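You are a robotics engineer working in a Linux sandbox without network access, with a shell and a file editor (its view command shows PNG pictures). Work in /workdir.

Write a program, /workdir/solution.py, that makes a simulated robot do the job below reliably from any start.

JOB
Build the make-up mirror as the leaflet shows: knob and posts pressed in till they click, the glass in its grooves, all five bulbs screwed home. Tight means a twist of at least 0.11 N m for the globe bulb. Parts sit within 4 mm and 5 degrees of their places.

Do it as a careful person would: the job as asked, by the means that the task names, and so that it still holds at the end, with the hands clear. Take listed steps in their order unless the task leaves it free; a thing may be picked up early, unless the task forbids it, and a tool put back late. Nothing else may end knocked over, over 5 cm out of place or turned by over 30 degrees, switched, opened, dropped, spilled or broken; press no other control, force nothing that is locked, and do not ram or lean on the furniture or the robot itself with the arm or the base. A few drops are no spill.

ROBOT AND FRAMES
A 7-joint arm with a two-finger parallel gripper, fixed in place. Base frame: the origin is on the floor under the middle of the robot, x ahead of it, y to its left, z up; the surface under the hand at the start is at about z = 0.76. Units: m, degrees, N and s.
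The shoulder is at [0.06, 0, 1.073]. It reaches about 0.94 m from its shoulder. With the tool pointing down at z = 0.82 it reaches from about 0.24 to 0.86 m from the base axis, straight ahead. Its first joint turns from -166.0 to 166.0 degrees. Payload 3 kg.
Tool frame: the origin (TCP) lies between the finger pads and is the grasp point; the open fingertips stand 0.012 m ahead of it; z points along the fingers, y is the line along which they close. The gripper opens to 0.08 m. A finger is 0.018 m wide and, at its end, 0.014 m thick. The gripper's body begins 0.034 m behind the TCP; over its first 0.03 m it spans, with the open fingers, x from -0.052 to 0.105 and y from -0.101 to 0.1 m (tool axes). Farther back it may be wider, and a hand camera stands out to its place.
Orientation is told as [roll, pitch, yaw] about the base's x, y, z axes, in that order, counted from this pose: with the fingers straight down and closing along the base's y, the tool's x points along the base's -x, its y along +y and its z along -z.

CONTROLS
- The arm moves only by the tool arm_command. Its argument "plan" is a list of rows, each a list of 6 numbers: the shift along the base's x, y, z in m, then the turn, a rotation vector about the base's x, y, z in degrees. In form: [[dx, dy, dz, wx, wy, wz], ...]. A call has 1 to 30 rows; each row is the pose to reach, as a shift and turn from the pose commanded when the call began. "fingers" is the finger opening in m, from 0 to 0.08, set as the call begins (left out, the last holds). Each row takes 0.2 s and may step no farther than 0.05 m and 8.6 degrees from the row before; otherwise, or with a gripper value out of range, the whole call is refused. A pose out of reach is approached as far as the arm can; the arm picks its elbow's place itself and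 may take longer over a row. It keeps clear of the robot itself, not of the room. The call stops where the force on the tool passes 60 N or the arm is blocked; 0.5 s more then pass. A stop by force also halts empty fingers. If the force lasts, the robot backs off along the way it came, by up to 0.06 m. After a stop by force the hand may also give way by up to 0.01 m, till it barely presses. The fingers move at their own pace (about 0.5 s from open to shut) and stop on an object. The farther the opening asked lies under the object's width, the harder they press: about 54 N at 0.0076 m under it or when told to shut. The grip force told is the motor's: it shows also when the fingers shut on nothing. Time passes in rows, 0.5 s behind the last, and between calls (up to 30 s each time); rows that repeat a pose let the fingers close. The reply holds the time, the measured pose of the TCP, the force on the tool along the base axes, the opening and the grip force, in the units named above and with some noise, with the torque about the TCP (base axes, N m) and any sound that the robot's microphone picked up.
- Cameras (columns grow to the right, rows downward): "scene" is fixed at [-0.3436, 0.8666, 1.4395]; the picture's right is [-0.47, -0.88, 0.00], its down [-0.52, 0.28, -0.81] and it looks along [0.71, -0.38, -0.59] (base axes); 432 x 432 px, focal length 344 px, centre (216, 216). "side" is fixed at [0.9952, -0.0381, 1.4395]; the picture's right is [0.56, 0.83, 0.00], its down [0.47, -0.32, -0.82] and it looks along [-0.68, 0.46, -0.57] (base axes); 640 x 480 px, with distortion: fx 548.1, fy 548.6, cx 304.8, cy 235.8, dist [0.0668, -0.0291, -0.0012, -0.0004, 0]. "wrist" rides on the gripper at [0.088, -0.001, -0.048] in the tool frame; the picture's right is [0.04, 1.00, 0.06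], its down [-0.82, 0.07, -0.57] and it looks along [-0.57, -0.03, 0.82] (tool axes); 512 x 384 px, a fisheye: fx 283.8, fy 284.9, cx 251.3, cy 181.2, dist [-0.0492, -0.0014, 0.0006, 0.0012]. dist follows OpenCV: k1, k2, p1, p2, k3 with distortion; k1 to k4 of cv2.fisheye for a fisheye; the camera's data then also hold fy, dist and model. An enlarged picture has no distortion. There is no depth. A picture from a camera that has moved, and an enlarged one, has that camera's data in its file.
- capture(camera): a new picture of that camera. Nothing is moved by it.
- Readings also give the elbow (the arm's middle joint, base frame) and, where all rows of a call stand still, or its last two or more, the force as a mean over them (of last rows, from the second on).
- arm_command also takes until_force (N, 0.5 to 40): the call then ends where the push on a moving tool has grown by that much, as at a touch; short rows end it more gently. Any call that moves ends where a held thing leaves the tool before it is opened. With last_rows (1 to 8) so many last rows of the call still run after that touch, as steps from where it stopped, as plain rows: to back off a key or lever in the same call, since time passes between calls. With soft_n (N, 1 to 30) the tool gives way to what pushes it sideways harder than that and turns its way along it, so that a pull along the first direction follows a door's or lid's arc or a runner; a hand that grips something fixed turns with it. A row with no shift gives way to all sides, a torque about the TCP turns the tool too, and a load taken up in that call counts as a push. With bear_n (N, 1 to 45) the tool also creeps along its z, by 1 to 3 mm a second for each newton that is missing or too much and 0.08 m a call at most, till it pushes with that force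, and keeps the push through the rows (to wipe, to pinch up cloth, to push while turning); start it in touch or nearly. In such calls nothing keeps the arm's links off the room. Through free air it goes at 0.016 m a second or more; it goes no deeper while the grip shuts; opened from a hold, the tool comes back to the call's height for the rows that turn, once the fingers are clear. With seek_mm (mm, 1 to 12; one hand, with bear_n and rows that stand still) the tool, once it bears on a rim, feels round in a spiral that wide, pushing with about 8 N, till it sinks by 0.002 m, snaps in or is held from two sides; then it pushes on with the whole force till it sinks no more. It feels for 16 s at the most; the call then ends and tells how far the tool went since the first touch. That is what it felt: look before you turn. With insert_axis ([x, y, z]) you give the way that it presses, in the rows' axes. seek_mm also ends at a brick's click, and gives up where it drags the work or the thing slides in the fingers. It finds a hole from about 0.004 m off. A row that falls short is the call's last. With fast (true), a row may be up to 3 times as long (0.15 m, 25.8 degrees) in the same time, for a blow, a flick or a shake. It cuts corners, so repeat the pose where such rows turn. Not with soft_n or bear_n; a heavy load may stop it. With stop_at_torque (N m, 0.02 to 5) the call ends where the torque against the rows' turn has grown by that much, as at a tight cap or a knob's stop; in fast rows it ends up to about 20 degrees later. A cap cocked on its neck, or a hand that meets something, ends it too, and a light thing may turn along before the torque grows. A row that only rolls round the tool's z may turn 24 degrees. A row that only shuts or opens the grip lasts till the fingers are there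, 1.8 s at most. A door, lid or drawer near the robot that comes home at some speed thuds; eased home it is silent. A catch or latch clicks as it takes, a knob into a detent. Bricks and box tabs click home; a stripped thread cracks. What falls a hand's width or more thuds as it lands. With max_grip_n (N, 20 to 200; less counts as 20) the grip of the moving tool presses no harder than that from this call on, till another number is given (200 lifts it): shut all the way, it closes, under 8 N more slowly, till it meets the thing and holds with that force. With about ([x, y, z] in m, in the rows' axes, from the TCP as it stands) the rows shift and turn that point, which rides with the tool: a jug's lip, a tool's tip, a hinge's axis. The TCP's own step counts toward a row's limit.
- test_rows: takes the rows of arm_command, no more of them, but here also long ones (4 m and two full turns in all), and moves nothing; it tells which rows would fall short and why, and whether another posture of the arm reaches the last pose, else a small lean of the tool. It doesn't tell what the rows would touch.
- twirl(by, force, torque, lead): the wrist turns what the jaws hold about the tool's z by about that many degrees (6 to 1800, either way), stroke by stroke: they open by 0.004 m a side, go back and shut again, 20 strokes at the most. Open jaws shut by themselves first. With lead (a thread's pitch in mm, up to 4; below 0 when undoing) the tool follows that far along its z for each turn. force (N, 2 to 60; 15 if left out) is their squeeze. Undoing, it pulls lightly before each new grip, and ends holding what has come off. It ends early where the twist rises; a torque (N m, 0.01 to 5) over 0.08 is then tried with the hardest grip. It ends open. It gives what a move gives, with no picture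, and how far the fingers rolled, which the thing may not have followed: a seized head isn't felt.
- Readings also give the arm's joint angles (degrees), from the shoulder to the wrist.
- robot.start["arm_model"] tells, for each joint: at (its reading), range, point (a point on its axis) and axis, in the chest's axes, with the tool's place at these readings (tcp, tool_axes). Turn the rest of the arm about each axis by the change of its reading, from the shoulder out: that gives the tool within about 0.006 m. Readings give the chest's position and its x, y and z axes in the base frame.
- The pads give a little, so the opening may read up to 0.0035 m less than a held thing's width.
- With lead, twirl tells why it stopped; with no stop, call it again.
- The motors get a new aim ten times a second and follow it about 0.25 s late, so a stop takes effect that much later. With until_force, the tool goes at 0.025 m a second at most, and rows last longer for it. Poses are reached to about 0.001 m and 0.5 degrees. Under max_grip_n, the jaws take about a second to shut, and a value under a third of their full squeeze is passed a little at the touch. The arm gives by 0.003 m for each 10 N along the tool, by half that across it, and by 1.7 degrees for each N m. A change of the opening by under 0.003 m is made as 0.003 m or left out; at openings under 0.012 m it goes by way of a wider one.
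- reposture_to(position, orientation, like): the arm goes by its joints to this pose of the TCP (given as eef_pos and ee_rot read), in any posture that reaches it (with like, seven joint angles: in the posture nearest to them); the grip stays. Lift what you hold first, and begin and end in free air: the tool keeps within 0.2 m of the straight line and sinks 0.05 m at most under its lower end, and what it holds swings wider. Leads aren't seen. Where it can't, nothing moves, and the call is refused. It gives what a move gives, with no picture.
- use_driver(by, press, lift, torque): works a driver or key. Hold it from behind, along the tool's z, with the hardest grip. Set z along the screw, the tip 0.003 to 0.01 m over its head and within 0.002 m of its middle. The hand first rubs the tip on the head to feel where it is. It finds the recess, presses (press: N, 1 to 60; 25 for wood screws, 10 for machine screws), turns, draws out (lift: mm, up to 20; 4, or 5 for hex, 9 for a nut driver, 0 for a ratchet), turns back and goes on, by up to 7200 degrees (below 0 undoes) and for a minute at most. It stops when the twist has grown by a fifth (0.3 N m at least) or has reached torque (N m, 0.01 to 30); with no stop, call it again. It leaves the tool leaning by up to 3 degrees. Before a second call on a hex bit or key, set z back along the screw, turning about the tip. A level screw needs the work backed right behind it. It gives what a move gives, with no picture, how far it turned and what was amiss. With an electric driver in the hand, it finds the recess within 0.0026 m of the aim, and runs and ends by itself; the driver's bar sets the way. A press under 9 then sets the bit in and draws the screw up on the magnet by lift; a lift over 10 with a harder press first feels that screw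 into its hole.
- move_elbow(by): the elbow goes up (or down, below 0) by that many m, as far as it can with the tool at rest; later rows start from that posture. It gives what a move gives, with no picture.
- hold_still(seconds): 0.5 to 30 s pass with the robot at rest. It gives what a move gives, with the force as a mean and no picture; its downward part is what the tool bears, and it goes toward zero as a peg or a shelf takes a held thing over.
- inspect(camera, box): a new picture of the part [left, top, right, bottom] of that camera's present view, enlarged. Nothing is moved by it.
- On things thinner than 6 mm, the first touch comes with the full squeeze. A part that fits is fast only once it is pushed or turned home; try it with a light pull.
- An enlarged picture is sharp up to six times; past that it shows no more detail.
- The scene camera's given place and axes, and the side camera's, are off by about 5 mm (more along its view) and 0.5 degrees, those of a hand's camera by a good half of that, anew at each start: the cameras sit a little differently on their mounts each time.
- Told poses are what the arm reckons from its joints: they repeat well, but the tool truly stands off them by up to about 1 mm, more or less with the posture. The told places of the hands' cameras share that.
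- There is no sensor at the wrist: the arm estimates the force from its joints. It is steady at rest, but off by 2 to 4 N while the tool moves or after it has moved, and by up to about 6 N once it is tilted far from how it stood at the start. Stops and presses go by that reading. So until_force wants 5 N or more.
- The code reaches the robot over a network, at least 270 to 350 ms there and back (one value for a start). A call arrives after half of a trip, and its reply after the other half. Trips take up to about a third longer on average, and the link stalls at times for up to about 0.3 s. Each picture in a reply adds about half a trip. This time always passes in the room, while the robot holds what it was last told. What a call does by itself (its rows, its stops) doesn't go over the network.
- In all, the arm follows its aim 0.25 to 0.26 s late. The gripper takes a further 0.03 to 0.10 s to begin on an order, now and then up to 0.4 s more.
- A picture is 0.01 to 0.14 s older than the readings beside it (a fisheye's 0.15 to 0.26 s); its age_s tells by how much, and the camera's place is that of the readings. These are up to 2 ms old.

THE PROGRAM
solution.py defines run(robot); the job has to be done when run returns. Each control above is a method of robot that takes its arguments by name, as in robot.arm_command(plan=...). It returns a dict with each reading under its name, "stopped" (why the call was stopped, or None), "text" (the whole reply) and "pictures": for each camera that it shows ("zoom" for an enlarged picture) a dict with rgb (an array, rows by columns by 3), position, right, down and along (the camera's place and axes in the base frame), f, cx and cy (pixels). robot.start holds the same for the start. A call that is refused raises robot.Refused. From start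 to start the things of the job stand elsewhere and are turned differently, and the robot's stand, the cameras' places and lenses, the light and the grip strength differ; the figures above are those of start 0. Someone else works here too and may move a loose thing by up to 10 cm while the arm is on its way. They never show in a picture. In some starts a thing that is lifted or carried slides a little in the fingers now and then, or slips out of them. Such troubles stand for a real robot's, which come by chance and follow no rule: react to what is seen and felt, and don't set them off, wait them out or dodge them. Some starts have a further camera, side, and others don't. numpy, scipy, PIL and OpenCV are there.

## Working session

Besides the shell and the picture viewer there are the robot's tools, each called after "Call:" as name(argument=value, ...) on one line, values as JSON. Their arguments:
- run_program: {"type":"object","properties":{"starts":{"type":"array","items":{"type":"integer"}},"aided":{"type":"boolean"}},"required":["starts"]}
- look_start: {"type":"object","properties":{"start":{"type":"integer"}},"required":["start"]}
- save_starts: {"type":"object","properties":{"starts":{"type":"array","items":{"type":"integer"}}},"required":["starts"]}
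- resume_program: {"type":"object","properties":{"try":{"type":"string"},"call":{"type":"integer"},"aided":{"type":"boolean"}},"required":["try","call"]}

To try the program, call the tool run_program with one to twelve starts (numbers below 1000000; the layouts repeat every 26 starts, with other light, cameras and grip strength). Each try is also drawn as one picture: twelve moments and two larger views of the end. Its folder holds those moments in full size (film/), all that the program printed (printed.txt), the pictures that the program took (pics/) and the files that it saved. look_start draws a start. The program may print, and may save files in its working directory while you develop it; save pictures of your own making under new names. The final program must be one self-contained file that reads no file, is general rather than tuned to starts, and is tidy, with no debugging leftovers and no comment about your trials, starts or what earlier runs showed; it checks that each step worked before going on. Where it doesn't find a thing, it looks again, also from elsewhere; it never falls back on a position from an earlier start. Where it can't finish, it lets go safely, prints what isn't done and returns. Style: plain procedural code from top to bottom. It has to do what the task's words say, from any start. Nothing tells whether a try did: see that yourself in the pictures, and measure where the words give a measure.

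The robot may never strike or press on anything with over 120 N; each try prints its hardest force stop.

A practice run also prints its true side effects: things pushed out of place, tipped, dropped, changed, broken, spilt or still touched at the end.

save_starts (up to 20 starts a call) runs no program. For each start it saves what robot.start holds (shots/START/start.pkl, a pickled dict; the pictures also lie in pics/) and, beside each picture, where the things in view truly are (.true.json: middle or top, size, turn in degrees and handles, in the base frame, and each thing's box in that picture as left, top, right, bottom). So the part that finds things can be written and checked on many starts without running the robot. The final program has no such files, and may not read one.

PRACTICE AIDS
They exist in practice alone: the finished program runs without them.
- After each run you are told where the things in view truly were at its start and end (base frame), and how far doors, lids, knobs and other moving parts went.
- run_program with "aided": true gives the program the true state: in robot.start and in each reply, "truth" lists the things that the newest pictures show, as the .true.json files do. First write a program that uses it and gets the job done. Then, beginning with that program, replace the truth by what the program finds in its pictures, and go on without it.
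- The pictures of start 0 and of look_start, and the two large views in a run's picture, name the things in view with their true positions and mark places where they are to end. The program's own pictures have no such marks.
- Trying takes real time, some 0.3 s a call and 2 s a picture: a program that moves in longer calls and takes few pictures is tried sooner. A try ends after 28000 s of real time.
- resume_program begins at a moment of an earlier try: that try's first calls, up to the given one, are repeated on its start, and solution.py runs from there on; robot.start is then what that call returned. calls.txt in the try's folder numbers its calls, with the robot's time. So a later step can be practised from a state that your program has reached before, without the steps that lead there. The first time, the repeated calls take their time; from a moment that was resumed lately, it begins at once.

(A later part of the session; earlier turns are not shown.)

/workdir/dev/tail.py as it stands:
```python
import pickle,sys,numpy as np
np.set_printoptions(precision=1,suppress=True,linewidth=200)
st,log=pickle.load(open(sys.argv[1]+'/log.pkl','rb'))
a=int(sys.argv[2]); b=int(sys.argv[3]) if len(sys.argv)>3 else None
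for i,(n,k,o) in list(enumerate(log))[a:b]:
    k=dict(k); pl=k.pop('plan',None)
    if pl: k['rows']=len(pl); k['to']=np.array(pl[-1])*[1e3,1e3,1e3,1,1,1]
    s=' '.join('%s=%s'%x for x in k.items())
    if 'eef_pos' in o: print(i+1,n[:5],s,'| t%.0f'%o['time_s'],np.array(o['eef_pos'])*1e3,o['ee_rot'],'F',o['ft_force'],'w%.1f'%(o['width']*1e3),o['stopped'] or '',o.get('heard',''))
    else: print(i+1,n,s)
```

Call:
run_program(starts=[0,1,2,3,4,5], aided=true)

```text
start 0: the program ran to its end; ended at 1466 s after 498 calls; force stops 0; side effects: none; picture: runs/019_start0/film.png
truly, at the start (base frame, m): mirror base middle [0.34, 0.526, 0.786], turned -47.0 degrees; mirror glass middle [0.101, 0.667, 0.826], turned 51.0 degrees; bulb rail middle [0.412, 0.242, 0.784], turned -47.0 degrees; dimmer knob middle [0.164, 0.441, 0.775], turned 81.0 degrees; grooved post middle [0.243, 0.675, 0.843], turned -41.0 degrees; grooved post middle [0.483, 0.421, 0.843], turned 133.0 degrees; globe bulb middle [0.532, 0.252, 0.796], turned 168.0 degrees; globe bulb middle [0.559, 0.185, 0.776], turned 77.0 degrees; globe bulb middle [0.237, 0.359, 0.779], turned -91.0 degrees; globe bulb middle [0.556, 0.329, 0.779], turned 99.0 degrees; globe bulb middle [0.557, 0.414, 0.779], turned 153.0 degrees; face wash tube cap middle [0.692, 0.23, 0.792], turned 132.0 degrees; teal work board middle [0.305, 0.493, 0.774], turned -47.0 degrees; face wash tube middle [0.753, 0.284, 0.776], turned 132.0 degrees
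truly, at the end (base frame, m): mirror base middle [0.339, 0.527, 0.786], turned -53.0 degrees; mirror glass middle [0.356, 0.54, 0.854], turned 127.0 degrees; bulb rail middle [0.355, 0.539, 0.935], turned 127.0 degrees; dimmer knob middle [0.315, 0.509, 0.803], turned 105.0 degrees; grooved post middle [0.302, 0.611, 0.851], turned -53.0 degrees; grooved post middle [0.41, 0.467, 0.851], turned 126.0 degrees; globe bulb middle [0.287, 0.63, 0.967], turned 122.0 degrees; globe bulb middle [0.389, 0.494, 0.967], turned -124.0 degrees; globe bulb middle [0.321, 0.585, 0.967], turned 136.0 degrees; globe bulb middle [0.423, 0.448, 0.967], turned -91.0 degrees; globe bulb middle [0.355, 0.539, 0.967], turned 147.0 degrees; teal work board middle [0.305, 0.493, 0.774], turned -47.0 degrees; make-up mirror leaflet middle [0.515, 0.798, 1.053], turned -58.0 degrees; upper vanity chest drawer middle [0.519, 0.8, 0.865], slid to 0.0 (shut 0.0, open 0.15); face wash tube cap middle [0.692, 0.23, 0.792], turned 132.0 degrees
truly, parts that move: upper vanity chest drawer slides from 0 (shut) to 150 (open) mm: 0 at the start, 0 to 0 on the way, 0 at the end; lower vanity chest drawer slides from 0 (shut) to 150 (open) mm: 0 at the start, 0 to 0 on the way, 0 at the end; swing mirror turns from -15 (shut) to 18 (open) degrees: 0 at the start, 0 to 0 on the way, 0 at the end
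.1  -0.17  0.06] [ 0.3 -0.6  1.6]
== bulb 5 held: call 378, t 1056, real 1333
   seat: rail (0.5 0.4 0.2 | -0.0 -0.0 0.3) 0.89
   in hand bulb 5 (0.1 0.3 0.4 | -0.5 -2.8 1.6) 0.84 truth-est [ 1.4  0.1 -0.6] tilt 2/3
   lowered bulb miss [-0.17 -0.01  0.  ] (-0.0 0.0 0.9 | -0.0 -0.2 -0.1) [ 2.2 -1.6  0.2] 
   seat: rail (-0.2 -0.5 0.1 | 0.0 -0.0 -0.3) 0.88
   offset bulb 5 (0.2 0.6 0.5 | -0.4 0.6 0.0) 0.92 truth-est [ 0.5 -0.  -0.3] tilt 0/1
== bulb 5 in socket: call 400, t 1100, real 1379
   twirl 1200 0.06 z 982.8 [ 1.3 -2.  -1.4] the twist at the wrist rose to the torque asked for {'fingers rolled': 826.0}
   twirl 40 0.16 z 982.8 [ 1.9 -3.1  0. ] the twist at the wrist rose to the torque asked for {'fingers rolled': 17.0}
   offset bulb 5 (0.5 -2.0 -0.2 | 0.4 0.3 -0.0) 0.84 truth-est [ 1.1 -0.2  0.3] tilt 0/0
== bulb 5 fast: call 405, t 1193, real 1477
   grasp bulb 2 12.1 (287.7 27.4 24.1 | 3.6 9.3 -111.3)
   locate bulb 2 (286.5 28.4 17.8 | 63.7 -27.0 -109.3) change (-0.7 -0.2 -0.3 | 1.6 -0.7 4.7) 0.87
   grasp bulb 2 10.4 (287.6 27.8 24.7 | 5.4 8.4 -123.0)
   locate bulb 2 (286.6 28.4 17.5 | 66.0 -27.1 -109.2) change (0.3 0.0 -0.1 | -0.5 2.2 -0.3) 0.89
   gripped 32.7 of 33.8 off [0.76 0.27 1.42] [0.9 0.6 4.4]
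== bulb 2 held: call 416, t 1222, real 1498
   seat: rail (0.5 -0.5 0.0 | -0.0 0.0 -1.3) 0.93
   in hand bulb 2 (-0.2 -0.0 -1.1 | 0.6 0.4 -1.0) 0.83 truth-est [ 0.4 -0.4 -0.4] tilt 0/1
   lowered bulb miss [ 0.19 -0.45  0.  ] (0.5 -0.2 0.6 | 0.1 -0.2 0.0) [ 2.8 -2.5 -0.3] 
   seat: rail (0.2 -0.3 -0.0 | -0.0 0.0 -0.0) 0.93
   offset bulb 2 (-0.1 0.3 0.3 | -0.2 0.7 0.0) 0.90 truth-est [ 1.1  0.3 -0.1] tilt 0/1
== bulb 2 in socket: call 436, t 1256, real 1527
   twirl 1200 0.06 z 982.4 [ 0.1 -2.   0.3] None {'fingers rolled': 761.0}
Looking again: the bulb did not get tight
== TROUBLE: call 442, t 1335, real 1607
== survey: call 482, t 1403, real 1666
   seat: rail (0.1 0.2 0.0 | -0.0 -0.0 -0.2) 0.91
   offset bulb 2 (0.1 0.5 0.6 | -0.3 0.8 -0.0) 0.84 truth-est [1.2 0.4 0.5] tilt 0/1
== bulb 2 in socket: call 490, t 1424, real 1680
   twirl 1200 0.06 z 981.7 [ 1.5 -2.2  0.9] the twist at the wrist rose to the torque asked for {'fingers rolled': 63.0}
   twirl 40 0.16 z 981.6 [ 1.4 -2.5  0.3] the twist at the wrist rose to the torque asked for {'fingers rolled': 2.0}
   offset bulb 2 (-0.0 -0.9 -0.5 | 0.4 0.1 -0.0) 0.84 truth-est [ 0.2 -0.8  0.5] tilt 0/0
== bulb 2 fast: call 495, t 1458, real 1720
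Not done: []
== end: call 498, t 1466, real 1725

start 1: the program ran to its end; ended at 569 s after 268 calls; force stops 0; side effects: none; picture: runs/019_start1/film.png
truly, at the start (base frame, m): mirror base middle [0.474, 0.57, 0.787], turned -51.0 degrees; mirror glass middle [0.223, 0.718, 0.827], turned 94.0 degrees; bulb rail middle [0.524, 0.28, 0.785], turned -51.0 degrees; dimmer knob middle [0.364, 0.403, 0.776], turned 134.0 degrees; grooved post middle [0.389, 0.727, 0.845], turned 129.0 degrees; grooved post middle [0.609, 0.453, 0.845], turned 129.0 degrees; globe bulb middle [0.682, 0.201, 0.775], turned 44.0 degrees; globe bulb middle [0.508, 0.196, 0.777], turned -41.0 degrees; globe bulb middle [0.549, 0.399, 0.797], turned -51.0 degrees; globe bulb middle [0.79, 0.46, 0.775], turned -155.0 degrees; globe bulb middle [0.683, 0.428, 0.781], turned 114.0 degrees
truly, at the end (base frame, m): mirror base middle [0.474, 0.57, 0.787], turned -51.0 degrees; mirror glass middle [0.223, 0.718, 0.827], turned 94.0 degrees; bulb rail middle [0.524, 0.28, 0.785], turned -51.0 degrees; dimmer knob middle [0.45, 0.551, 0.804], turned 74.0 degrees; grooved post middle [0.434, 0.654, 0.852], turned 129.0 degrees; grooved post middle [0.547, 0.513, 0.852], turned 129.0 degrees; globe bulb middle [0.682, 0.201, 0.775], turned 44.0 degrees; globe bulb middle [0.508, 0.196, 0.777], turned -41.0 degrees; globe bulb middle [0.549, 0.399, 0.797], turned -51.0 degrees; globe bulb middle [0.79, 0.46, 0.775], turned -155.0 degrees; globe bulb middle [0.285, 0.581, 0.781], turned 166.0 degrees; face wash tube cap middle [0.785, 0.237, 0.791], turned 127.0 degrees; face wash tube middle [0.846, 0.282, 0.776], turned 127.0 degrees; lipstick stand middle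 [0.881, 0.575, 0.776], turned 159.0 degrees; teal work board middle [0.436, 0.54, 0.775], turned -51.0 degrees; tumbler middle [1.038, 0.415, 0.808], turned 12.0 degrees
truly, parts that move: upper vanity chest drawer slides from 0 (shut) to 150 (open) mm: 0 at the start, 0 to 0 on the way, 0 at the end; lower vanity chest drawer slides from 0 (shut) to 150 (open) mm: 0 at the start, 0 to 0 on the way, 0 at the end
2 0.25] [ 0.9 -2.   1.2]
== post 1 held: call 121, t 267, real 488
   seat: base (-0.1 -0.4 -0.0 | -0.0 0.0 -0.2) 0.87
   in hand post 1 (0.0 0.7 -0.6 | -0.0 -0.0 -0.0) 0.89 truth-est [-0.3 -0.1 -0.2] tilt 0/0
   lowered post miss [-0.35 -0.19  0.  ] (0.0 -0.1 0.9 | -0.3 -0.1 0.3) [ 1.3 -1.2  1.3] 
   pressed [ 0.8  0.1 -1.4] [-0.3 -2.9 18.5] snap
   offset post 1 (-0.5 0.3 -0.3 | 0.0 -0.0 0.1) 0.75 truth-est [ 0.2 -0.6 -0.2] tilt 0/0
== post 1 fast: call 140, t 290, real 524
   setting aside bulb 5 (272.5 176.3 10.4 | 1.6 -70.0 177.2) to (-119.7 -133.9 17.0 | 1.6 -71.0 177.2)
   grasp bulb 5 12.3 (270.2 173.4 16.3 | 24.4 -19.9 -146.0)
   locate bulb 5 (272.2 176.0 11.5 | 3.1 -73.9 -173.1) change (-1.0 0.2 0.7 | -1.3 3.9 8.9) 0.82
Looking again: there is no room to grip the bulb
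== TROUBLE: call 145, t 308, real 544
Looking again: the arm was stopped on its way
== TROUBLE: call 162, t 335, real 562
g0.74 /0.26 r0.58 /0.47 b0.79 b0.72 b0.69 b0.59 b0.59 /0.35 == survey: call 200, t 385, real 646
   setting aside bulb 3 (250.3 70.3 16.2 | 20.6 79.6 -13.7) to (-119.8 -133.5 16.9 | 17.8 68.7 -13.7)
   grasp bulb 3 11.9 (240.1 71.1 16.2 | 10.0 -0.8 85.5)
   locate bulb 3 (250.3 70.4 16.8 | 19.0 69.5 -14.6) change (-0.7 0.0 0.1 | 0.6 -10.2 -0.2) 0.90
   grasp bulb 3 12.6 (240.1 71.3 16.8 | 0.0 -0.0 84.7)
   locate bulb 3 (250.1 70.6 16.7 | 18.9 69.7 -13.1) change (0.0 0.2 -0.3 | -0.1 0.2 1.4) 0.87
   gripped 52.5 of 54.9 off [-0.05  0.17 -0.05] [ 0.3 -1.2  1.5]
   in hand bulb 3 (-0.7 0.1 -0.9 | 0.4 -0.2 1.5) 0.88 truth-est [0.  0.1 0.1] tilt 71/71
   lowered bulb miss [-0.09 -0.04  0.  ] (-0.4 0.2 -0.1 | -0.1 0.2 0.1) [ 0.1 -1.1  1. ] 
   locate bulb 3 (-119.5 -133.9 17.3 | -47.6 49.7 46.0) change (0.0 -0.6 0.1 | 1.7 -2.4 0.8) 0.86
== bulb 3 aside: call 221, t 456, real 697
   setting aside bulb 4 (273.4 175.8 10.2 | 3.0 -68.3 179.5) to (60.2 -143.2 16.9 | 3.1 -70.9 179.5)
   grasp bulb 4 11.3 (272.0 174.5 12.5 | 27.0 -29.5 -137.5)
Looking again: the arm was stopped on its way
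== TROUBLE: call 224, t 468, real 706
g0.73 /0.24 r0.58 /0.47 b0.80 b0.79 b0.72 b0.69 b0.61 /0.34 == survey: call 263, t 527, real 791
   setting aside bulb 5 (273.4 175.9 10.1 | 1.9 -69.6 -178.7) to (60.5 -143.2 16.9 | 2.0 -71.0 -178.7)
   grasp bulb 5 11.7 (272.0 174.6 12.4 | 26.6 -29.9 -138.4)
Looking again: the arm was stopped on its way
== TROUBLE: call 265, t 563, real 813
Not done: ['glass', 'rail', 'bulb 1', 'bulb 2', 'bulb 3', 'bulb 4', 'bulb 5']
== end: call 268, t 568, real 816

start 2: the program ran to its end; ended at 1247 s after 465 calls; force stops 0; side effects: none; picture: runs/019_start2/film.png
truly, at the start (base frame, m): mirror base middle [0.329, 0.584, 0.788], turned -41.0 degrees; mirror glass middle [0.03, 0.705, 0.83], turned 6.0 degrees; bulb rail middle [0.431, 0.296, 0.786], turned -41.0 degrees; dimmer knob middle [0.154, 0.58, 0.777], turned -128.0 degrees; grooved post middle [0.214, 0.73, 0.848], turned 139.0 degrees; grooved post middle [0.488, 0.488, 0.848], turned 139.0 degrees; globe bulb middle [0.493, 0.309, 0.782], turned -160.0 degrees; globe bulb middle [0.495, 0.37, 0.799], turned -41.0 degrees; globe bulb middle [0.214, 0.485, 0.782], turned 125.0 degrees; globe bulb middle [0.585, 0.348, 0.789], turned -62.0 degrees; globe bulb middle [0.548, 0.558, 0.776], turned 136.0 degrees; teal work board middle [0.296, 0.546, 0.776], turned -41.0 degrees
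truly, at the end (base frame, m): mirror base middle [0.331, 0.583, 0.788], turned -42.0 degrees; mirror glass middle [0.346, 0.599, 0.859], turned -42.0 degrees; bulb rail middle [0.345, 0.599, 0.944], turned -42.0 degrees; dimmer knob middle [0.31, 0.56, 0.806], turned -108.0 degrees; grooved post middle [0.275, 0.662, 0.856], turned 138.0 degrees; grooved post middle [0.415, 0.537, 0.856], turned -41.0 degrees; globe bulb middle [0.493, 0.309, 0.782], turned -160.0 degrees; globe bulb middle [0.257, 0.677, 0.977], turned 165.0 degrees; globe bulb middle [0.301, 0.638, 0.977], turned -20.0 degrees; globe bulb middle [0.586, 0.348, 0.786], turned -49.0 degrees; globe bulb middle [0.345, 0.599, 0.98], turned -75.0 degrees; make-up mirror leaflet middle [0.489, 0.847, 1.054], turned -43.0 degrees; teal work board middle [0.296, 0.546, 0.776], turned -41.0 degrees; upper vanity chest drawer middle [0.492, 0.85, 0.866], slid to -0.0 (shut 0.0, open 0.15); swing mirror middle [0.57, 0.933, 1.101], turned to 0.0 degrees (shut -15.0, open 18.0); vanity chest middle [0.512, 0.872, 0.946], turned 47.0 degrees
truly, parts that move: upper vanity chest drawer slides from 0 (shut) to 150 (open) mm: -0 at the start, -0 to -0 on the way, -0 at the end; lower vanity chest drawer slides from 0 (shut) to 150 (open) mm: 0 at the start, 0 to 0 on the way, 0 at the end; swing mirror turns from -15 (shut) to 18 (open) degrees: 0 at the start, 0 to 0 on the way, 0 at the end
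.2 0.5) 0.92
   grasp bulb 2 4.3 (-8.3 -147.7 20.1 | 7.2 29.1 -13.9)
   locate bulb 2 (-9.7 -146.7 16.8 | 16.5 69.1 -14.8) change (0.7 0.7 -0.4 | -0.4 0.5 0.4) 0.88
   gripped 33.9 of 35.0 off [ 0.24 -0.23  0.02] [-1.3 -0.4  2.2]
== bulb 2 held: call 351, t 831, real 1073
   seat: rail (0.0 0.4 0.2 | 0.0 -0.0 0.4) 0.91
   in hand bulb 2 (0.4 0.2 -0.1 | -0.1 1.9 0.4) 0.91 truth-est [ 1.   0.4 -0.4] tilt 1/2
   lowered bulb miss [ 0.27 -0.23  0.  ] (0.6 -0.1 2.2 | 0.1 0.1 0.0) [-0.8 -0.3  1.7] 
   seat: rail (0.5 0.3 0.1 | 0.0 0.0 -0.3) 0.93
   offset bulb 2 (-0.1 -0.3 1.9 | 0.1 -0.2 0.0) 0.91 truth-est [0.1 0.  0.6] tilt 0/0
== bulb 2 in socket: call 373, t 870, real 1123
   twirl 1200 0.06 z 996.0 [-1.1  1.1 -0.4] None {'fingers rolled': 679.0}
Looking again: the bulb did not get tight
== TROUBLE: call 376, t 940, real 1212
b0.79 b0.78 b0.68 /0.42 == survey: call 415, t 998, real 1277
   seat: rail (0.0 -0.3 0.4 | 0.0 -0.0 -0.1) 0.87
   offset bulb 2 (-0.2 -0.3 3.0 | 0.5 -1.0 -0.0) 0.87 truth-est [-0.6  0.2  0.5] tilt 0/1
== bulb 2 in socket: call 423, t 1029, real 1296
   twirl 1200 0.06 z 993.0 [ 2.3 -1.4  0.8] the twist at the wrist rose to the torque asked for {'fingers rolled': 371.0}
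   twirl 40 0.16 z 992.9 [1.9 1.3 0.6] the twist at the wrist rose to the torque asked for {'fingers rolled': 2.0}
   offset bulb 2 (0.1 0.2 0.1 | 0.7 0.1 0.0) 0.85 truth-est [-0.  -0.1 -0.4] tilt 0/1
== bulb 2 fast: call 428, t 1107, real 1384
   grasp bulb 5 5.0 (183.9 119.5 13.8 | 2.2 29.9 -4.2)
   locate bulb 5 (182.7 119.0 12.0 | 4.4 70.2 -2.5) change (-0.6 -0.6 0.6 | -0.4 4.4 0.4) 0.91
   grasp bulb 5 4.9 (184.2 118.9 14.5 | 1.9 29.9 -3.6)
   locate bulb 5 (182.7 119.4 11.5 | 3.4 71.3 -0.4) change (0.5 0.4 -0.2 | -0.8 1.0 1.5) 0.85
   gripped 34.2 of 35.0 off [0.23 0.09 1.25] [0.2 1.2 3.4]
== bulb 5 held: call 438, t 1131, real 1403
   seat: rail (0.7 0.0 0.3 | 0.0 -0.0 0.0) 0.91
   in hand bulb 5 (0.4 0.3 -0.1 | 0.2 2.0 1.6) 0.87 truth-est [-0.  -1.2  0.2] tilt 1/2
   lowered bulb miss [-0.22 -0.04  0.  ] (0.5 0.3 2.9 | -0.1 -0.0 0.3) [2.4 1.9 3.4] 
   seat: rail (0.3 -0.4 0.3 | 0.0 -0.0 0.0) 0.93
   offset bulb 5 (-0.1 -0.2 1.9 | 0.7 -0.5 -0.0) 0.92 truth-est [-0.4  0.1  0.5] tilt 0/1
== bulb 5 in socket: call 459, t 1167, real 1434
   twirl 1200 0.06 z 995.0 [ 0.4 -0.2  0.5] None {'fingers rolled': 720.0}
Looking again: the bulb did not get tight
== TROUBLE: call 462, t 1240, real 1501
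Not done: ['bulb 3', 'bulb 4', 'bulb 5']
== end: call 465, t 1246, real 1504

start 3: the program ran to its end; ended at 1145 s after 479 calls; force stops 0; side effects: mir bulb4 is still touched; picture: runs/019_start3/film.png
truly, at the start (base frame, m): mirror base middle [0.242, 0.6, 0.784], turned -44.0 degrees; mirror glass middle [-0.003, 0.722, 0.824], turned -110.0 degrees; bulb rail middle [0.327, 0.321, 0.782], turned -44.0 degrees; dimmer knob middle [0.047, 0.624, 0.773], turned 16.0 degrees; grooved post middle [0.139, 0.744, 0.841], turned 136.0 degrees; grooved post middle [0.39, 0.502, 0.841], turned -44.0 degrees; globe bulb middle [0.502, 0.3, 0.776], turned -48.0 degrees; globe bulb middle [0.392, 0.389, 0.794], turned -44.0 degrees; globe bulb middle [0.095, 0.537, 0.778], turned -172.0 degrees; globe bulb middle [0.554, 0.354, 0.776], turned -70.0 degrees; globe bulb middle [0.411, 0.633, 0.772], turned -8.0 degrees; teal work board middle [0.209, 0.565, 0.773], turned -44.0 degrees
truly, at the end (base frame, m): mirror base middle [0.243, 0.601, 0.784], turned -44.0 degrees; mirror glass middle [0.258, 0.616, 0.852], turned -44.0 degrees; bulb rail middle [0.258, 0.615, 0.933], turned 136.0 degrees; dimmer knob middle [0.222, 0.58, 0.802], turned -44.0 degrees; grooved post middle [0.193, 0.678, 0.849], turned 136.0 degrees; grooved post middle [0.322, 0.554, 0.849], turned -44.0 degrees; globe bulb middle [0.502, 0.3, 0.776], turned -48.0 degrees; globe bulb middle [0.176, 0.694, 0.965], turned -143.0 degrees; globe bulb middle [0.217, 0.655, 0.965], turned 154.0 degrees; globe bulb middle [0.554, 0.354, 0.776], turned -70.0 degrees; globe bulb middle [0.257, 0.614, 1.003], turned -142.0 degrees; teal work board middle [0.209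, 0.565, 0.773], turned -44.0 degrees; make-up mirror leaflet middle [0.417, 0.865, 1.051], turned -42.0 degrees; upper vanity chest drawer middle [0.419, 0.868, 0.864], slid to 0.0 (shut 0.0, open 0.15); foot cream tube middle [0.37, 0.91, 0.877], turned 46.0 degrees; lower vanity chest drawer middle [0.419, 0.868, 0.793], slid to 0.0 (shut 0.0, open 0.15)
truly, parts that move: upper vanity chest drawer slides from 0 (shut) to 150 (open) mm: 0 at the start, 0 to 0 on the way, 0 at the end; lower vanity chest drawer slides from 0 (shut) to 150 (open) mm: 0 at the start, 0 to 0 on the way, 0 at the end; swing mirror turns from -15 (shut) to 18 (open) degrees: 0 at the start, 0 to 0 on the way, 0 at the end
0.2 -0.0 | 0.1 -0.2 0.2) 0.81
   gripped 32.5 of 33.3 off [0.37 0.12 0.17] [ 0.1 -0.8 -0.4]
== bulb 3 held: call 328, t 761, real 965
   seat: rail (0.1 1.0 -0.0 | -0.0 -0.0 0.3) 0.79
   in hand bulb 3 (-0.1 -0.1 -0.4 | 0.3 0.6 -2.0) 0.82 truth-est [ 0.7 -0.4  1. ] tilt 0/1
   lowered bulb miss [0.3  0.06 0.  ] (0.2 -0.1 0.3 | 0.1 0.1 -0.0) [ 2.   0.  -2.6] 
   seat: rail (0.1 0.1 0.0 | -0.0 0.0 0.0) 0.81
   offset bulb 3 (0.2 0.1 0.6 | -0.2 0.2 0.0) 0.90 truth-est [ 0.3 -0.1  0.8] tilt 0/0
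== bulb 3 in socket: call 349, t 798, real 1005
   twirl 1200 0.06 z 979.0 [0.2 0.3 0.5] None {'fingers rolled': 910.0}
Looking again: the bulb did not get tight
== TROUBLE: call 352, t 865, real 1084
b0.73 b0.61 b0.60 /0.32 == survey: call 390, t 923, real 1156
   seat: rail (0.4 0.1 0.4 | 0.0 -0.0 -0.3) 0.74
   offset bulb 3 (0.1 -0.1 -0.2 | -0.5 0.7 -0.0) 0.83 truth-est [-0.5  0.3  0.4] tilt 0/1
== bulb 3 in socket: call 398, t 955, real 1178
   twirl 1200 0.06 z 978.9 [ 2.7 -0.2 -3.1] the twist at the wrist rose to the torque asked for {'fingers rolled': 2.0}
   twirl 40 0.16 z 978.9 [-0.4 -1.  -0.8] the twist at the wrist rose to the torque asked for {'fingers rolled': 12.0}
   offset bulb 3 (0.0 0.0 -0.1 | -0.3 0.9 -0.0) 0.84 truth-est [-0.4  0.1  0.4] tilt 0/1
== bulb 3 fast: call 403, t 985, real 1211
   grasp bulb 1 5.2 (60.7 -125.8 20.8 | 7.8 6.3 -50.9)
   locate bulb 1 (60.3 -125.2 17.9 | 43.6 53.0 -55.1) change (-0.1 0.1 -0.1 | -1.3 -0.6 -13.3) 0.90
   grasp bulb 1 5.6 (60.6 -125.6 20.8 | 7.6 6.5 -49.5)
   locate bulb 1 (60.3 -125.2 17.2 | 44.1 53.4 -56.1) change (0.6 0.2 -0.2 | -0.1 0.6 -1.0) 0.78
   gripped 32.5 of 33.7 off [ 0.29 -0.52 -0.03] [ 1.3 -0.3  0.2]
== bulb 1 held: call 417, t 1026, real 1242
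   seat: rail (0.1 -0.0 -0.1 | -0.0 0.0 0.5) 0.86
   in hand bulb 1 (1.7 0.6 0.0 | -0.1 0.1 0.6) 0.80 truth-est [ 0.2 -2.5 -0.2] tilt 3/0
   lowered bulb miss [0.12 0.26 0.  ] (0.1 0.1 7.1 | -0.1 -0.1 0.1) [ 0.9  1.2 -3.5] 
Looking again: the bulb did not go all the way down
== TROUBLE: call 429, t 1049, real 1269
b0.68 b0.65 /0.37 == survey: call 466, t 1105, real 1343
   seat: rail (0.4 0.4 0.1 | 0.0 -0.0 0.2) 0.88
   in hand bulb 1 (-0.3 -0.5 -0.2 | -0.6 -0.0 -2.0) 0.82 truth-est [-0.3 -2.5  0.1] tilt 3/0
   lowered bulb miss [0.48 0.   0.  ] (1.2 0.3 4.2 | 0.2 0.0 0.3) [ 0.6 -0.2 -1.6] 
Looking again: the bulb did not go all the way down
== TROUBLE: call 477, t 1141, real 1375
Not done: ['bulb 1', 'bulb 4', 'bulb 5']
== end: call 479, t 1145, real 1380

start 4: the program ran to its end; ended at 1376 s after 516 calls; force stops 0; side effects: none; picture: runs/019_start4/film.png
truly, at the start (base frame, m): mirror base middle [0.683, 0.101, 0.791], turned -89.0 degrees; mirror glass middle [0.585, 0.392, 0.832], turned -179.0 degrees; bulb rail middle [0.54, -0.162, 0.789], turned -89.0 degrees; dimmer knob middle [0.626, 0.317, 0.78], turned 164.0 degrees; grooved post middle [0.713, 0.28, 0.85], turned 91.0 degrees; grooved post middle [0.717, -0.077, 0.85], turned 91.0 degrees; globe bulb middle [0.624, -0.204, 0.785], turned -174.0 degrees; globe bulb middle [0.497, 0.068, 0.785], turned -73.0 degrees; globe bulb middle [0.573, 0.074, 0.785], turned 141.0 degrees; globe bulb middle [0.678, -0.238, 0.785], turned 101.0 degrees; globe bulb middle [0.758, -0.129, 0.785], turned -90.0 degrees
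truly, at the end (base frame, m): mirror base middle [0.664, 0.101, 0.791], turned -107.0 degrees; mirror glass middle [0.684, 0.094, 0.861], turned 74.0 degrees; bulb rail middle [0.685, 0.095, 0.943], turned 73.0 degrees; dimmer knob middle [0.635, 0.11, 0.809], turned -34.0 degrees; grooved post middle [0.711, 0.183, 0.857], turned 73.0 degrees; grooved post middle [0.658, 0.007, 0.857], turned 73.0 degrees; globe bulb middle [0.624, -0.204, 0.785], turned -174.0 degrees; globe bulb middle [0.718, 0.206, 0.976], turned -16.0 degrees; globe bulb middle [0.701, 0.151, 0.976], turned -6.0 degrees; globe bulb middle [0.685, 0.095, 0.976], turned 36.0 degrees; globe bulb middle [0.668, 0.04, 0.977], turned -94.0 degrees; make-up mirror leaflet middle [0.922, 0.175, 1.057], turned -89.0 degrees; teal work board middle [0.633, 0.1, 0.779], turned -89.0 degrees; upper vanity chest drawer middle [0.926, 0.175, 0.87], slid to 0.0 (shut 0.0, open 0.15); swing mirror middle [1.04, 0.178, 1.105], turned to 0.0 degrees (shut -15.0, open 18.0); vanity chest middle [0.956, 0.176, 0.95], turned 1.0 degrees
truly, parts that move: upper vanity chest drawer slides from 0 (shut) to 150 (open) mm: 0 at the start, 0 to 0 on the way, 0 at the end; swing mirror turns from -15 (shut) to 18 (open) degrees: 0 at the start, 0 to 0 on the way, 0 at the end; lower vanity chest drawer slides from 0 (shut) to 150 (open) mm: 0 at the start, 0 to 0 on the way, 0 at the end
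ilt 0/1
== bulb 2 fast: call 398, t 980, real 1326
   grasp bulb 3 8.8 (337.9 34.9 26.1 | 13.5 14.7 47.4)
   locate bulb 3 (335.4 35.5 16.8 | -17.2 67.4 3.7) change (2.1 -0.8 -2.1 | 3.0 3.2 -13.1) 0.87
   grasp bulb 3 13.7 (336.4 34.8 23.6 | 5.8 8.1 54.3)
   locate bulb 3 (335.4 36.3 16.5 | -21.7 69.1 7.3) change (0.3 0.9 0.1 | -3.5 2.2 1.6) 0.90
   gripped 33.6 of 34.5 off [-0.04 -0.23  0.54] [-1.3  1.8  1.4]
== bulb 3 held: call 409, t 1010, real 1356
   seat: rail (0.3 -6.4 -0.0 | -0.0 -0.0 -0.7) 0.32
Looking again: the mirror is not where it was
== TROUBLE: call 414, t 1020, real 1372
b0.49 b0.45 /0.41 == survey: call 452, t 1082, real 1446
   seat: rail (-2.1 1.6 -0.2 | -0.0 -0.0 -0.3) 0.75
   in hand bulb 3 (1.8 0.2 -0.8 | -1.9 -1.8 -0.7) 0.78 truth-est [0.6 0.6 2.5] tilt 6/3
   lowered bulb miss [0.06 0.23 0.  ] (0.3 0.2 -0.3 | -0.3 0.3 0.2) [ 0.9  2.5 -0.7] 
   seat: rail (1.2 -0.2 -0.0 | -0.0 0.0 -0.1) 0.81
   offset bulb 3 (-0.7 0.1 0.2 | -0.5 -0.1 0.0) 0.88 truth-est [1.2 1.7 1.1] tilt 0/0
== bulb 3 in socket: call 472, t 1130, real 1482
   twirl 1200 0.06 z 991.4 [-0.1 -0.8 -1.5] the twist at the wrist rose to the torque asked for {'fingers rolled': 878.0}
   twirl 40 0.16 z 991.4 [ 1.2 -0.5 -1.3] the twist at the wrist rose to the torque asked for {'fingers rolled': 12.0}
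   offset bulb 3 (-1.1 -0.1 -1.7 | 0.3 -0.9 0.0) 0.82 truth-est [0.1 1.3 2. ] tilt 0/1
== bulb 3 fast: call 477, t 1226, real 1575
   grasp bulb 5 6.8 (193.6 130.4 22.3 | -9.9 -1.4 -171.7)
   locate bulb 5 (192.6 130.4 16.6 | 14.2 -71.4 -171.3) change (3.0 -0.6 -0.0 | -2.9 2.7 0.3) 0.85
   grasp bulb 5 7.9 (193.1 130.5 19.5 | -2.0 9.8 -168.7)
   locate bulb 5 (191.7 130.4 15.8 | 14.2 -69.3 -171.7) change (1.1 -0.1 0.7 | -0.2 -2.1 -0.6) 0.81
   gripped 33.4 of 34.2 off [ 0.22 -0.66 -0.2 ] [ 0.4  1.4 -0.7]
== bulb 5 held: call 489, t 1256, real 1598
   seat: rail (-0.3 -4.7 -0.1 | -0.0 0.0 -1.7) 0.48
   in hand bulb 5 (0.6 -0.1 0.6 | 0.1 -2.4 -0.4) 0.68 truth-est [1.  0.4 2. ] tilt 2/3
   lowered bulb miss [-0.14  0.08  0.  ] (1.0 -0.4 -0.0 | 0.2 0.1 0.3) [-2.3  5.3  1. ] 
   seat: rail (1.2 -0.3 -0.0 | -0.0 0.0 -4.2) 0.45
   offset bulb 5 (-1.0 4.6 -0.0 | -0.3 -0.2 -0.0) 0.84 truth-est [1.7 1.7 1.3] tilt 0/0
== bulb 5 in socket: call 510, t 1294, real 1639
   twirl 1200 0.06 z 992.9 [ 0.4 -0.3 -2.2] None {'fingers rolled': 760.0}
Looking again: the bulb did not get tight
== TROUBLE: call 513, t 1369, real 1726
Not done: ['bulb 4', 'bulb 5']
== end: call 516, t 1375, real 1730

start 5: the program ran to its end; ended at 611 s after 263 calls; force stops 0; side effects: b tube body on the floor; b tube body/cap on the floor; mir glass on the floor; b tube body was pushed out of place; mir bulb1 is still touched; mirror board was pushed out of place; picture: runs/019_start5/film.png
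truly, at the start (base frame, m): mirror base middle [0.297, 0.646, 0.787], turned -44.0 degrees; mirror glass middle [0.032, 0.754, 0.827], turned -92.0 degrees; bulb rail middle [0.382, 0.363, 0.785], turned -44.0 degrees; dimmer knob middle [-0.002, 0.706, 0.776], turned 67.0 degrees; grooved post middle [0.194, 0.791, 0.845], turned 46.0 degrees; grooved post middle [0.446, 0.546, 0.845], turned 136.0 degrees; globe bulb middle [0.599, 0.254, 0.775], turned -129.0 degrees; globe bulb middle [0.457, 0.369, 0.781], turned -139.0 degrees; globe bulb middle [0.212, 0.563, 0.781], turned -42.0 degrees; globe bulb middle [0.527, 0.582, 0.775], turned -162.0 degrees; globe bulb middle [0.468, 0.665, 0.775], turned 118.0 degrees; teal work board middle [0.264, 0.611, 0.775], turned -44.0 degrees
truly, at the end (base frame, m): mirror base middle [0.49, 0.612, 0.814], turned -11.0 degrees; mirror glass middle [-0.38, 0.211, 0.003], turned 50.0 degrees; bulb rail middle [0.693, 0.432, 0.794], turned -14.0 degrees; dimmer knob middle [0.483, 0.58, 0.828], turned 108.0 degrees; grooved post middle [0.301, 0.682, 0.878], turned 78.0 degrees; grooved post middle [0.656, 0.593, 0.876], turned 171.0 degrees; globe bulb middle [0.599, 0.254, 0.775], turned -129.0 degrees; globe bulb middle [0.195, 0.598, 0.827], turned -83.0 degrees; globe bulb middle [0.461, 0.439, 0.784], turned -99.0 degrees; globe bulb middle [0.647, 0.722, 0.775], turned -141.0 degrees; globe bulb middle [0.38, 0.692, 0.783], turned 155.0 degrees; teal work board middle [0.458, 0.572, 0.797], turned -12.0 degrees; upper vanity chest drawer middle [0.454, 0.905, 0.866], slid to 0.0001 (shut 0.0, open 0.15); lower vanity chest drawer middle [0.454, 0.905, 0.795], slid to -0.0 (shut 0.0, open 0.15); make-up mirror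 leaflet middle [0.452, 0.902, 1.054], turned -39.0 degrees; nail polish cap middle [0.251, 1.043, 0.807], turned -16.0 degrees
truly, parts that move: upper vanity chest drawer slides from 0 (shut) to 150 (open) mm: 0 at the start, 0 to 0.1 on the way, 0.1 at the end; lower vanity chest drawer slides from 0 (shut) to 150 (open) mm: 0 at the start, 0 to 0 on the way, -0 at the end; swing mirror turns from -15 (shut) to 18 (open) degrees: 0 at the start, 0 to 0 on the way, 0 at the end
0.23 b0.23 b0.21 b0.17 b0.16 b0.16 b0.15 b0.14 == survey: call 153, t 330, real 574
   setting aside bulb 2 (269.2 -69.9 23.6 | -28.0 -62.9 159.1) to (-324.9 -81.9 17.0 | -28.9 -64.9 159.1)
   grasp bulb 2 12.6 (267.0 -71.3 30.1 | 12.2 -18.6 -172.2)
   locate bulb 2 (268.7 -69.4 24.2 | -35.7 -55.3 148.7) change (-0.3 -0.2 0.8 | 7.9 -3.6 -4.9) 0.93
   grasp bulb 2 12.2 (266.0 -69.6 30.6 | 1.7 -22.2 158.9)
   locate bulb 2 (268.5 -69.5 23.8 | -36.1 -57.0 149.0) change (0.5 0.2 -0.0 | -0.4 1.7 -0.0) 0.83
   gripped 32.9 of 33.9 off [ 0.02  0.46 -0.38] [0.9 3.  1.1]
   in hand bulb 2 (-0.4 -0.5 0.1 | -1.0 0.3 -2.4) 0.80 truth-est [0.4 0.4 0.6] tilt 71/71
   lowered bulb miss [0.38 0.5  0.  ] (-17.8 0.6 6.6 | -0.0 -0.1 0.1) [-0.8  2.2  1.3] 
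Looking again: the bulb did not go all the way down
== TROUBLE: call 171, t 398, real 632
g0.37 /0.35 r0.45 /0.38 p0.23 p0.23 p0.23 p0.22 p0.18 p0.17 p0.16 p0.15 p0.15 p0.15 p0.14 p0.14 p0.13 p0.12 b0.69 b0.66 b0.30 b0.26 b0.26 b0.24 b0.22 b0.19 b0.16 b0.14 b0.12 b0.12 b0.12 b0.11 == survey: call 209, t 458, real 735
   setting aside bulb 2 (75.0 97.4 23.8 | -35.6 -57.4 149.5) to (-508.5 82.1 16.9 | -37.4 -60.3 149.5)
   in hand bulb 2 (-1.0 0.7 1.6 | -0.6 -6.5 2.8) 0.83 truth-est [0.3 0.3 0.3] tilt 63/64
   lowered bulb miss [-0.46  0.65  0.  ] (-17.3 0.8 6.7 | 0.3 -0.1 -0.1) [0.2 1.9 1.6] 
Looking again: the bulb did not go all the way down
== TROUBLE: call 216, t 503, real 774
g0.29 g0.28 g0.25 g0.25 g0.24 g0.21 g0.21 g0.20 g0.20 g0.19 g0.19 g0.19 g0.19 g0.19 g0.19 g0.19 g0.18 g0.18 g0.17 g0.16 g0.16 g0.15 g0.15 g0.13 r0.36 r0.32 r0.30 r0.28 r0.28 r0.26 r0.25 r0.24 r0.23 r0.22 r0.22 r0.22 r0.22 r0.20 r0.18 r0.18 r0.17 r0.17 r0.17 r0.16 r0.15 r0.14 r0.13 r0.11 p0.25 p0.23 p0.22 p0.21 p0.20 p0.20 p0.20 p0.19 p0.19 p0.18 p0.16 p0.16 p0.16 p0.15 p0.13 p0.12 b0.69 b0.59 b0.34 b0.33 b0.33 b0.32 b0.31 b0.27 b0.25 b0.24 b0.22 b0.22 b0.22 b0.20 b0.20 b0.19 b0.17 b0.15 b0.15 b0.15 b0.14 b0.14 b0.08 == survey: call 254, t 562, real 880
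   setting aside bulb 2 (16.3 97.1 23.8 | -36.1 -57.0 149.0) to (-551.6 85.0 16.9 | -38.0 -60.0 149.0)
   in hand bulb 2 (0.5 -0.1 -0.1 | -1.2 -8.3 2.6) 0.85 truth-est [-0.4  0.1  1.2] tilt 64/63
   lowered bulb miss [-0.23  0.37  0.  ] (-16.5 0.3 6.4 | 0.2 0.3 -0.1) [0.1 1.9 2.7] 
Looking again: the bulb did not go all the way down
== TROUBLE: call 261, t 607, real 923
Not done: ['post 1', 'post 2', 'glass', 'rail', 'bulb 1', 'bulb 2', 'bulb 3', 'bulb 4', 'bulb 5']
== end: call 263, t 611, real 929
```

```bash
cd /workdir; cut -c1-230 runs/019_start5/printed.txt | head -42
```

```text
   base 0.68 (np.float64(1.0046114824224395), array([ 2.51, -0.3 ,  0.15, -0.36, -0.05, -0.26]))
g0.71 /0.30 p0.61 p0.59 /0.23    calibrate 0.74 1.0056545310566538 [ 1.26 -0.15  5.57  0.08  0.05 -0.24] [297.39 645.45 766.42]
g0.76 /0.29 r0.61 /0.50 p0.69 p0.68 /0.24 b0.81 b0.79 b0.72 b0.68 b0.67 /0.36 k0.75 /0.22 == survey: call 50, t 115, real 307
   setting aside glass (-264.2 -105.9 -0.4 | -0.0 0.0 132.2) to (-44.8 -172.9 0.0 | -0.0 0.0 -0.1)
   grasp glass 1.8 (-254.8 -116.3 108.6 | -0.0 0.0 132.2)
   locate glass (-264.5 -106.3 -0.8 | -0.0 0.0 132.2) change (-0.1 0.5 -0.4 | 0.0 0.0 0.1) 0.92
   grasp glass 1.8 (-255.1 -116.7 108.2 | -0.0 0.0 132.2)
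   locate glass (-264.4 -106.3 -0.7 | -0.0 0.0 132.3) change (-0.0 -0.1 0.1 | 0.0 0.0 0.0) 0.88
   gripped 3.8 of 3.8 off [0.23 0.34 0.33] [-1.6  0.4  1. ]
   in hand glass (0.1 -0.8 0.2 | -0.1 0.1 -0.2) 0.87 truth-est [-0.2  0.2  0.6] tilt 0/0
   lowered glass miss [-0.66 -0.9   0.  ] (0.5 -0.5 -0.6 | 0.1 0.0 0.3) [-0.4 -1.2  4.8] 
   locate glass (-44.4 -172.9 -0.9 | -0.1 -0.0 179.8) change (-0.8 0.5 -0.2 | 0.0 -0.0 -0.4) 0.83
== glass aside: call 77, t 192, real 388
   grasp knob 4.7 (-255.1 -164.7 15.9 | -0.0 0.0 105.1)
   locate knob (-255.8 -164.4 -0.1 | -0.0 0.0 0.1) change (-0.7 0.3 -0.0 | 0.0 0.0 -0.0) 0.84
   grasp knob 4.7 (-255.8 -164.4 15.9 | -0.0 0.0 105.1)
   locate knob (-255.7 -164.5 -0.0 | -0.0 0.0 0.1) change (0.1 -0.0 0.1 | 0.0 0.0 -0.0) 0.77
   gripped 23.1 of 24.7 off [ 0.13 -0.04 -0.07] [-0.3  0.4  1.2]
== knob held: call 87, t 216, real 408
   seat: base (-0.1 0.3 -0.1 | -0.0 0.0 -0.1) 0.82
   in hand knob (0.2 1.1 -0.2 | 0.2 0.1 -0.0) 0.61 truth-est [-0.5 -1.4  0.6] tilt 0/0
   lowered knob miss [0.47 0.32 0.  ] (0.2 0.5 0.8 | 0.2 -0.1 0.0) [-1.6  0.6  1.4] 
   pressed [-0.1  0.  -1.4] [-3.3 -0.8  9.2] snap
   offset knob (0.4 -1.1 0.2 | -0.1 -0.2 -0.0) 0.79 truth-est [0.  0.  0.3] tilt 0/0
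== knob fast: call 102, t 240, real 443
   grasp post 2 1.8 (-174.9 31.7 140.9 | 5.0 0.0 90.5)
   locate post 2 (-175.7 32.6 -0.1 | 0.2 0.2 89.8) change (0.8 0.8 0.0 | 0.2 -0.2 -0.8) 0.88
   grasp post 2 1.8 (-175.3 32.1 140.9 | 5.2 0.1 89.8)
   locate post 2 (-175.6 32.4 0.3 | 0.3 0.3 89.8) change (-0.1 -0.1 0.5 | 0.1 -0.1 0.1) 0.73
   gripped 22.4 of 23.0 off [-0.2   0.21 -0.26] [-0.6  0.4  0.6]
== post 2 held: call 113, t 264, real 469
Looking again: the arm was stopped on its way
== TROUBLE: call 114, t 269, real 481
g0.26 g0.24 g0.24 g0.23 g0.23 g0.23 g0.23 g0.22 g0.20 g0.20 g0.19 g0.19 g0.19 g0.19 g0.19 g0.18 g0.18 g0.18 g0.18 g0.17 g0.16 g0.16 g0.14 g0.13 r0.38 /0.37 p0.28 p0.28 p0.27 p0.25 p0.22 p0.19 p0.17 b0.77 b0.64 b0.59 b0.52 b0.35 b0
   setting aside bulb 2 (269.2 -69.9 23.6 | -28.0 -62.9 159.1) to (-324.9 -81.9 17.0 | -28.9 -64.9 159.1)
   grasp bulb 2 12.6 (267.0 -71.3 30.1 | 12.2 -18.6 -172.2)
   locate bulb 2 (268.7 -69.4 24.2 | -35.7 -55.3 148.7) change (-0.3 -0.2 0.8 | 7.9 -3.6 -4.9) 0.93
   grasp bulb 2 12.2 (266.0 -69.6 30.6 | 1.7 -22.2 158.9)
   locate bulb 2 (268.5 -69.5 23.8 | -36.1 -57.0 149.0) change (0.5 0.2 -0.0 | -0.4 1.7 -0.0) 0.83
   gripped 32.9 of 33.9 off [ 0.02  0.46 -0.38] [0.9 3.  1.1]
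   in hand bulb 2 (-0.4 -0.5 0.1 | -1.0 0.3 -2.4) 0.80 truth-est [0.4 0.4 0.6] tilt 71/71
   lowered bulb miss [0.38 0.5  0.  ] (-17.8 0.6 6.6 | -0.0 -0.1 0.1) [-0.8  2.2  1.3] 
```

View /workdir/runs/019_start5/film.png

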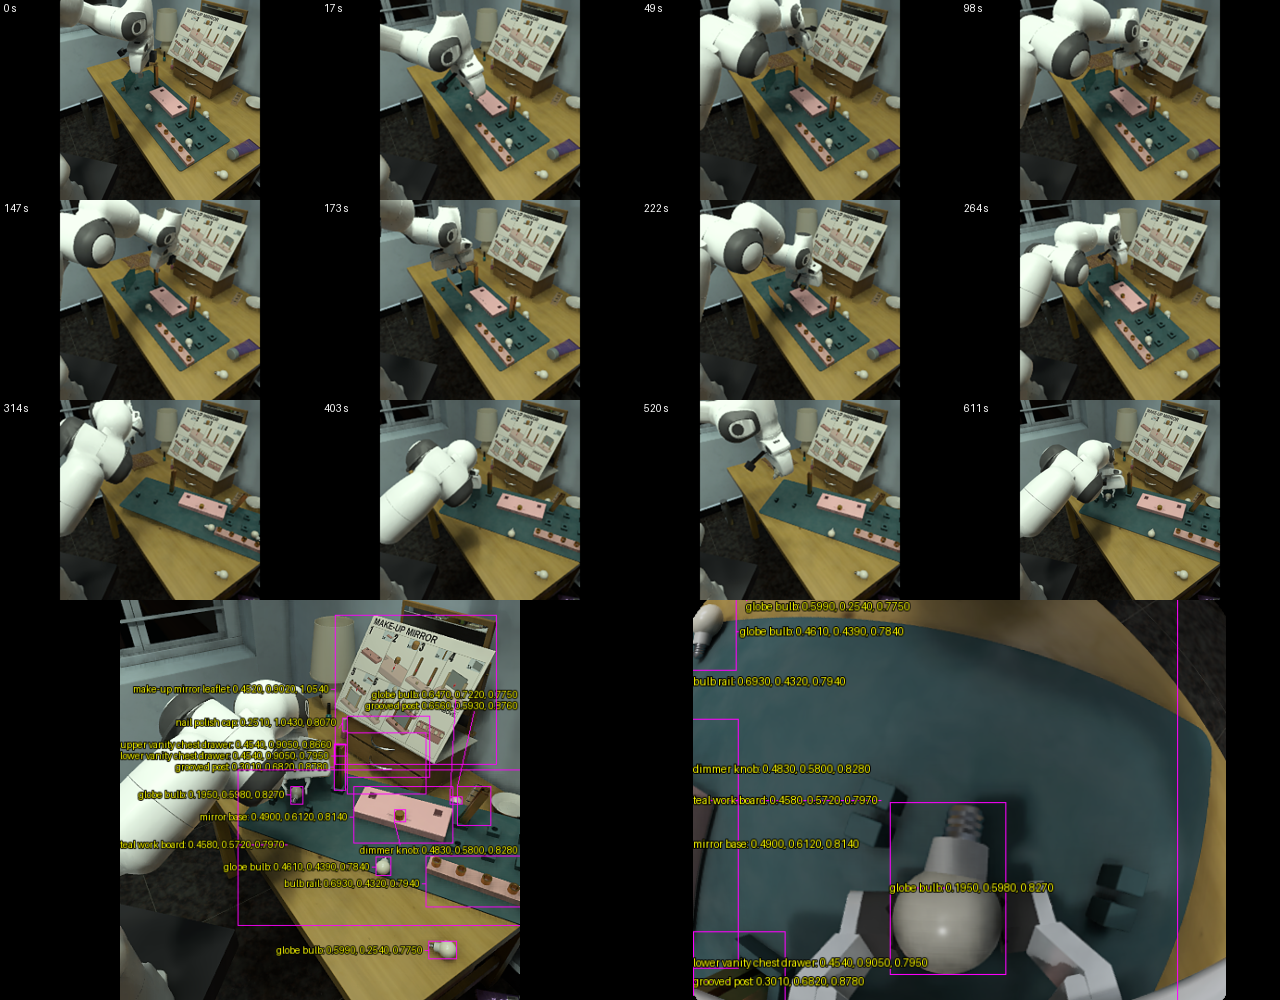

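```bash
cd /workdir; python dev/tail.py runs/019_start5 107 118; grep -n "post . held" runs/019_start?/printed.txt
```

```text
108 arm_c rows=8 to=[ -1.4  17.7  -9.1   0.6   0.4 -40.5] | t255 [191.8 788.8 947.3] [0.3, -5.3, 45.5] F [-1.2, 0.6, 0.6] w40.7  
109 inspect camera=wrist box=[171, 160, 315, 303]
110 arm_c until_force=6 rows=4 to=[  0.7   0.4 -14.3   0.1  -0.    0.1] | t258 [192.9 789.9 933. ] [0.3, -5.3, 45.6] F [-2.0, 1.0, 0.6] w40.7  
111 arm_c until_force=6 rows=7 to=[  1.3   1.6 -24.8  -0.   -0.   -0. ] | t261 [194.  791.3 908.2] [0.3, -5.3, 45.6] F [-0.7, 0.3, 0.9] w40.7  
112 arm_c fingers=0.0 max_grip_n=200 rows=1 to=[0. 0. 0. 0. 0. 0.] | t262 [193.5 791.4 908.3] [0.3, -5.3, 45.6] F [-0.6, 0.4, 0.6] w22.4  
113 arm_c rows=7 to=[ 0.  0. 40.  0.  0.  0.] | t264 [194.4 792.6 947. ] [1.7, -5.5, 45.6] F [0.4, -1.7, -20.6] w22.4  
114 arm_c rows=19 to=[131.5 -56.6  -3.6  -0.3  -0.3  90.2] | t269 [323.  735.8 966.3] [0.3, -5.0, 134.4] F [-1.2, 1.1, -0.3] w0.0 stopped in row 17: the held thing left the tool; the commanded pose is now the measured one thud, thud, thud, thud
115 hold_ seconds=1 | t271 [323.  735.8 966.3] [0.3, -5.0, 134.4] F [-0.9, 0.7, -0.2] w0.0  
116 arm_c fingers=0.008 max_grip_n=200 rows=1 to=[0. 0. 0. 0. 0. 0.] | t273 [323.  735.8 966.3] [0.3, -5.0, 134.4] F [-0.9, 0.7, -0.2] w8.0  
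117 arm_c until_force=12 rows=12 to=[ 2.9 -2.6 44.8  0.   0.   0. ] | t276 [ 325.4  733.2 1011.2] [0.3, -5.0, 134.4] F [-1.9, 0.8, -3.7] w8.0  
118 arm_c rows=20 to=[ 136.8 -551.1   65.5    5.3   -0.5  -86.5] | t281 [ 462.5  181.4 1076.3] [-0.2, -9.7, 47.9] F [-0.8, 2.6, -1.6] w8.0  
runs/019_start0/printed.txt:21:== post 2 held: call 90, t 231, real 415
runs/019_start0/printed.txt:33:== post 1 held: call 123, t 292, real 493
runs/019_start1/printed.txt:21:== post 2 held: call 91, t 215, real 424
runs/019_start1/printed.txt:33:== post 1 held: call 121, t 267, real 488
runs/019_start2/printed.txt:28:== post 1 held: call 136, t 332, real 512
runs/019_start2/printed.txt:40:== post 2 held: call 168, t 390, real 583
runs/019_start3/printed.txt:23:== post 2 held: call 94, t 232, real 410
runs/019_start3/printed.txt:45:== post 1 held: call 147, t 338, real 514
runs/019_start4/printed.txt:33:== post 2 held: call 122, t 302, real 525
runs/019_start4/printed.txt:45:== post 1 held: call 148, t 347, real 580
runs/019_start5/printed.txt:31:== post 2 held: call 113, t 264, real 469
```

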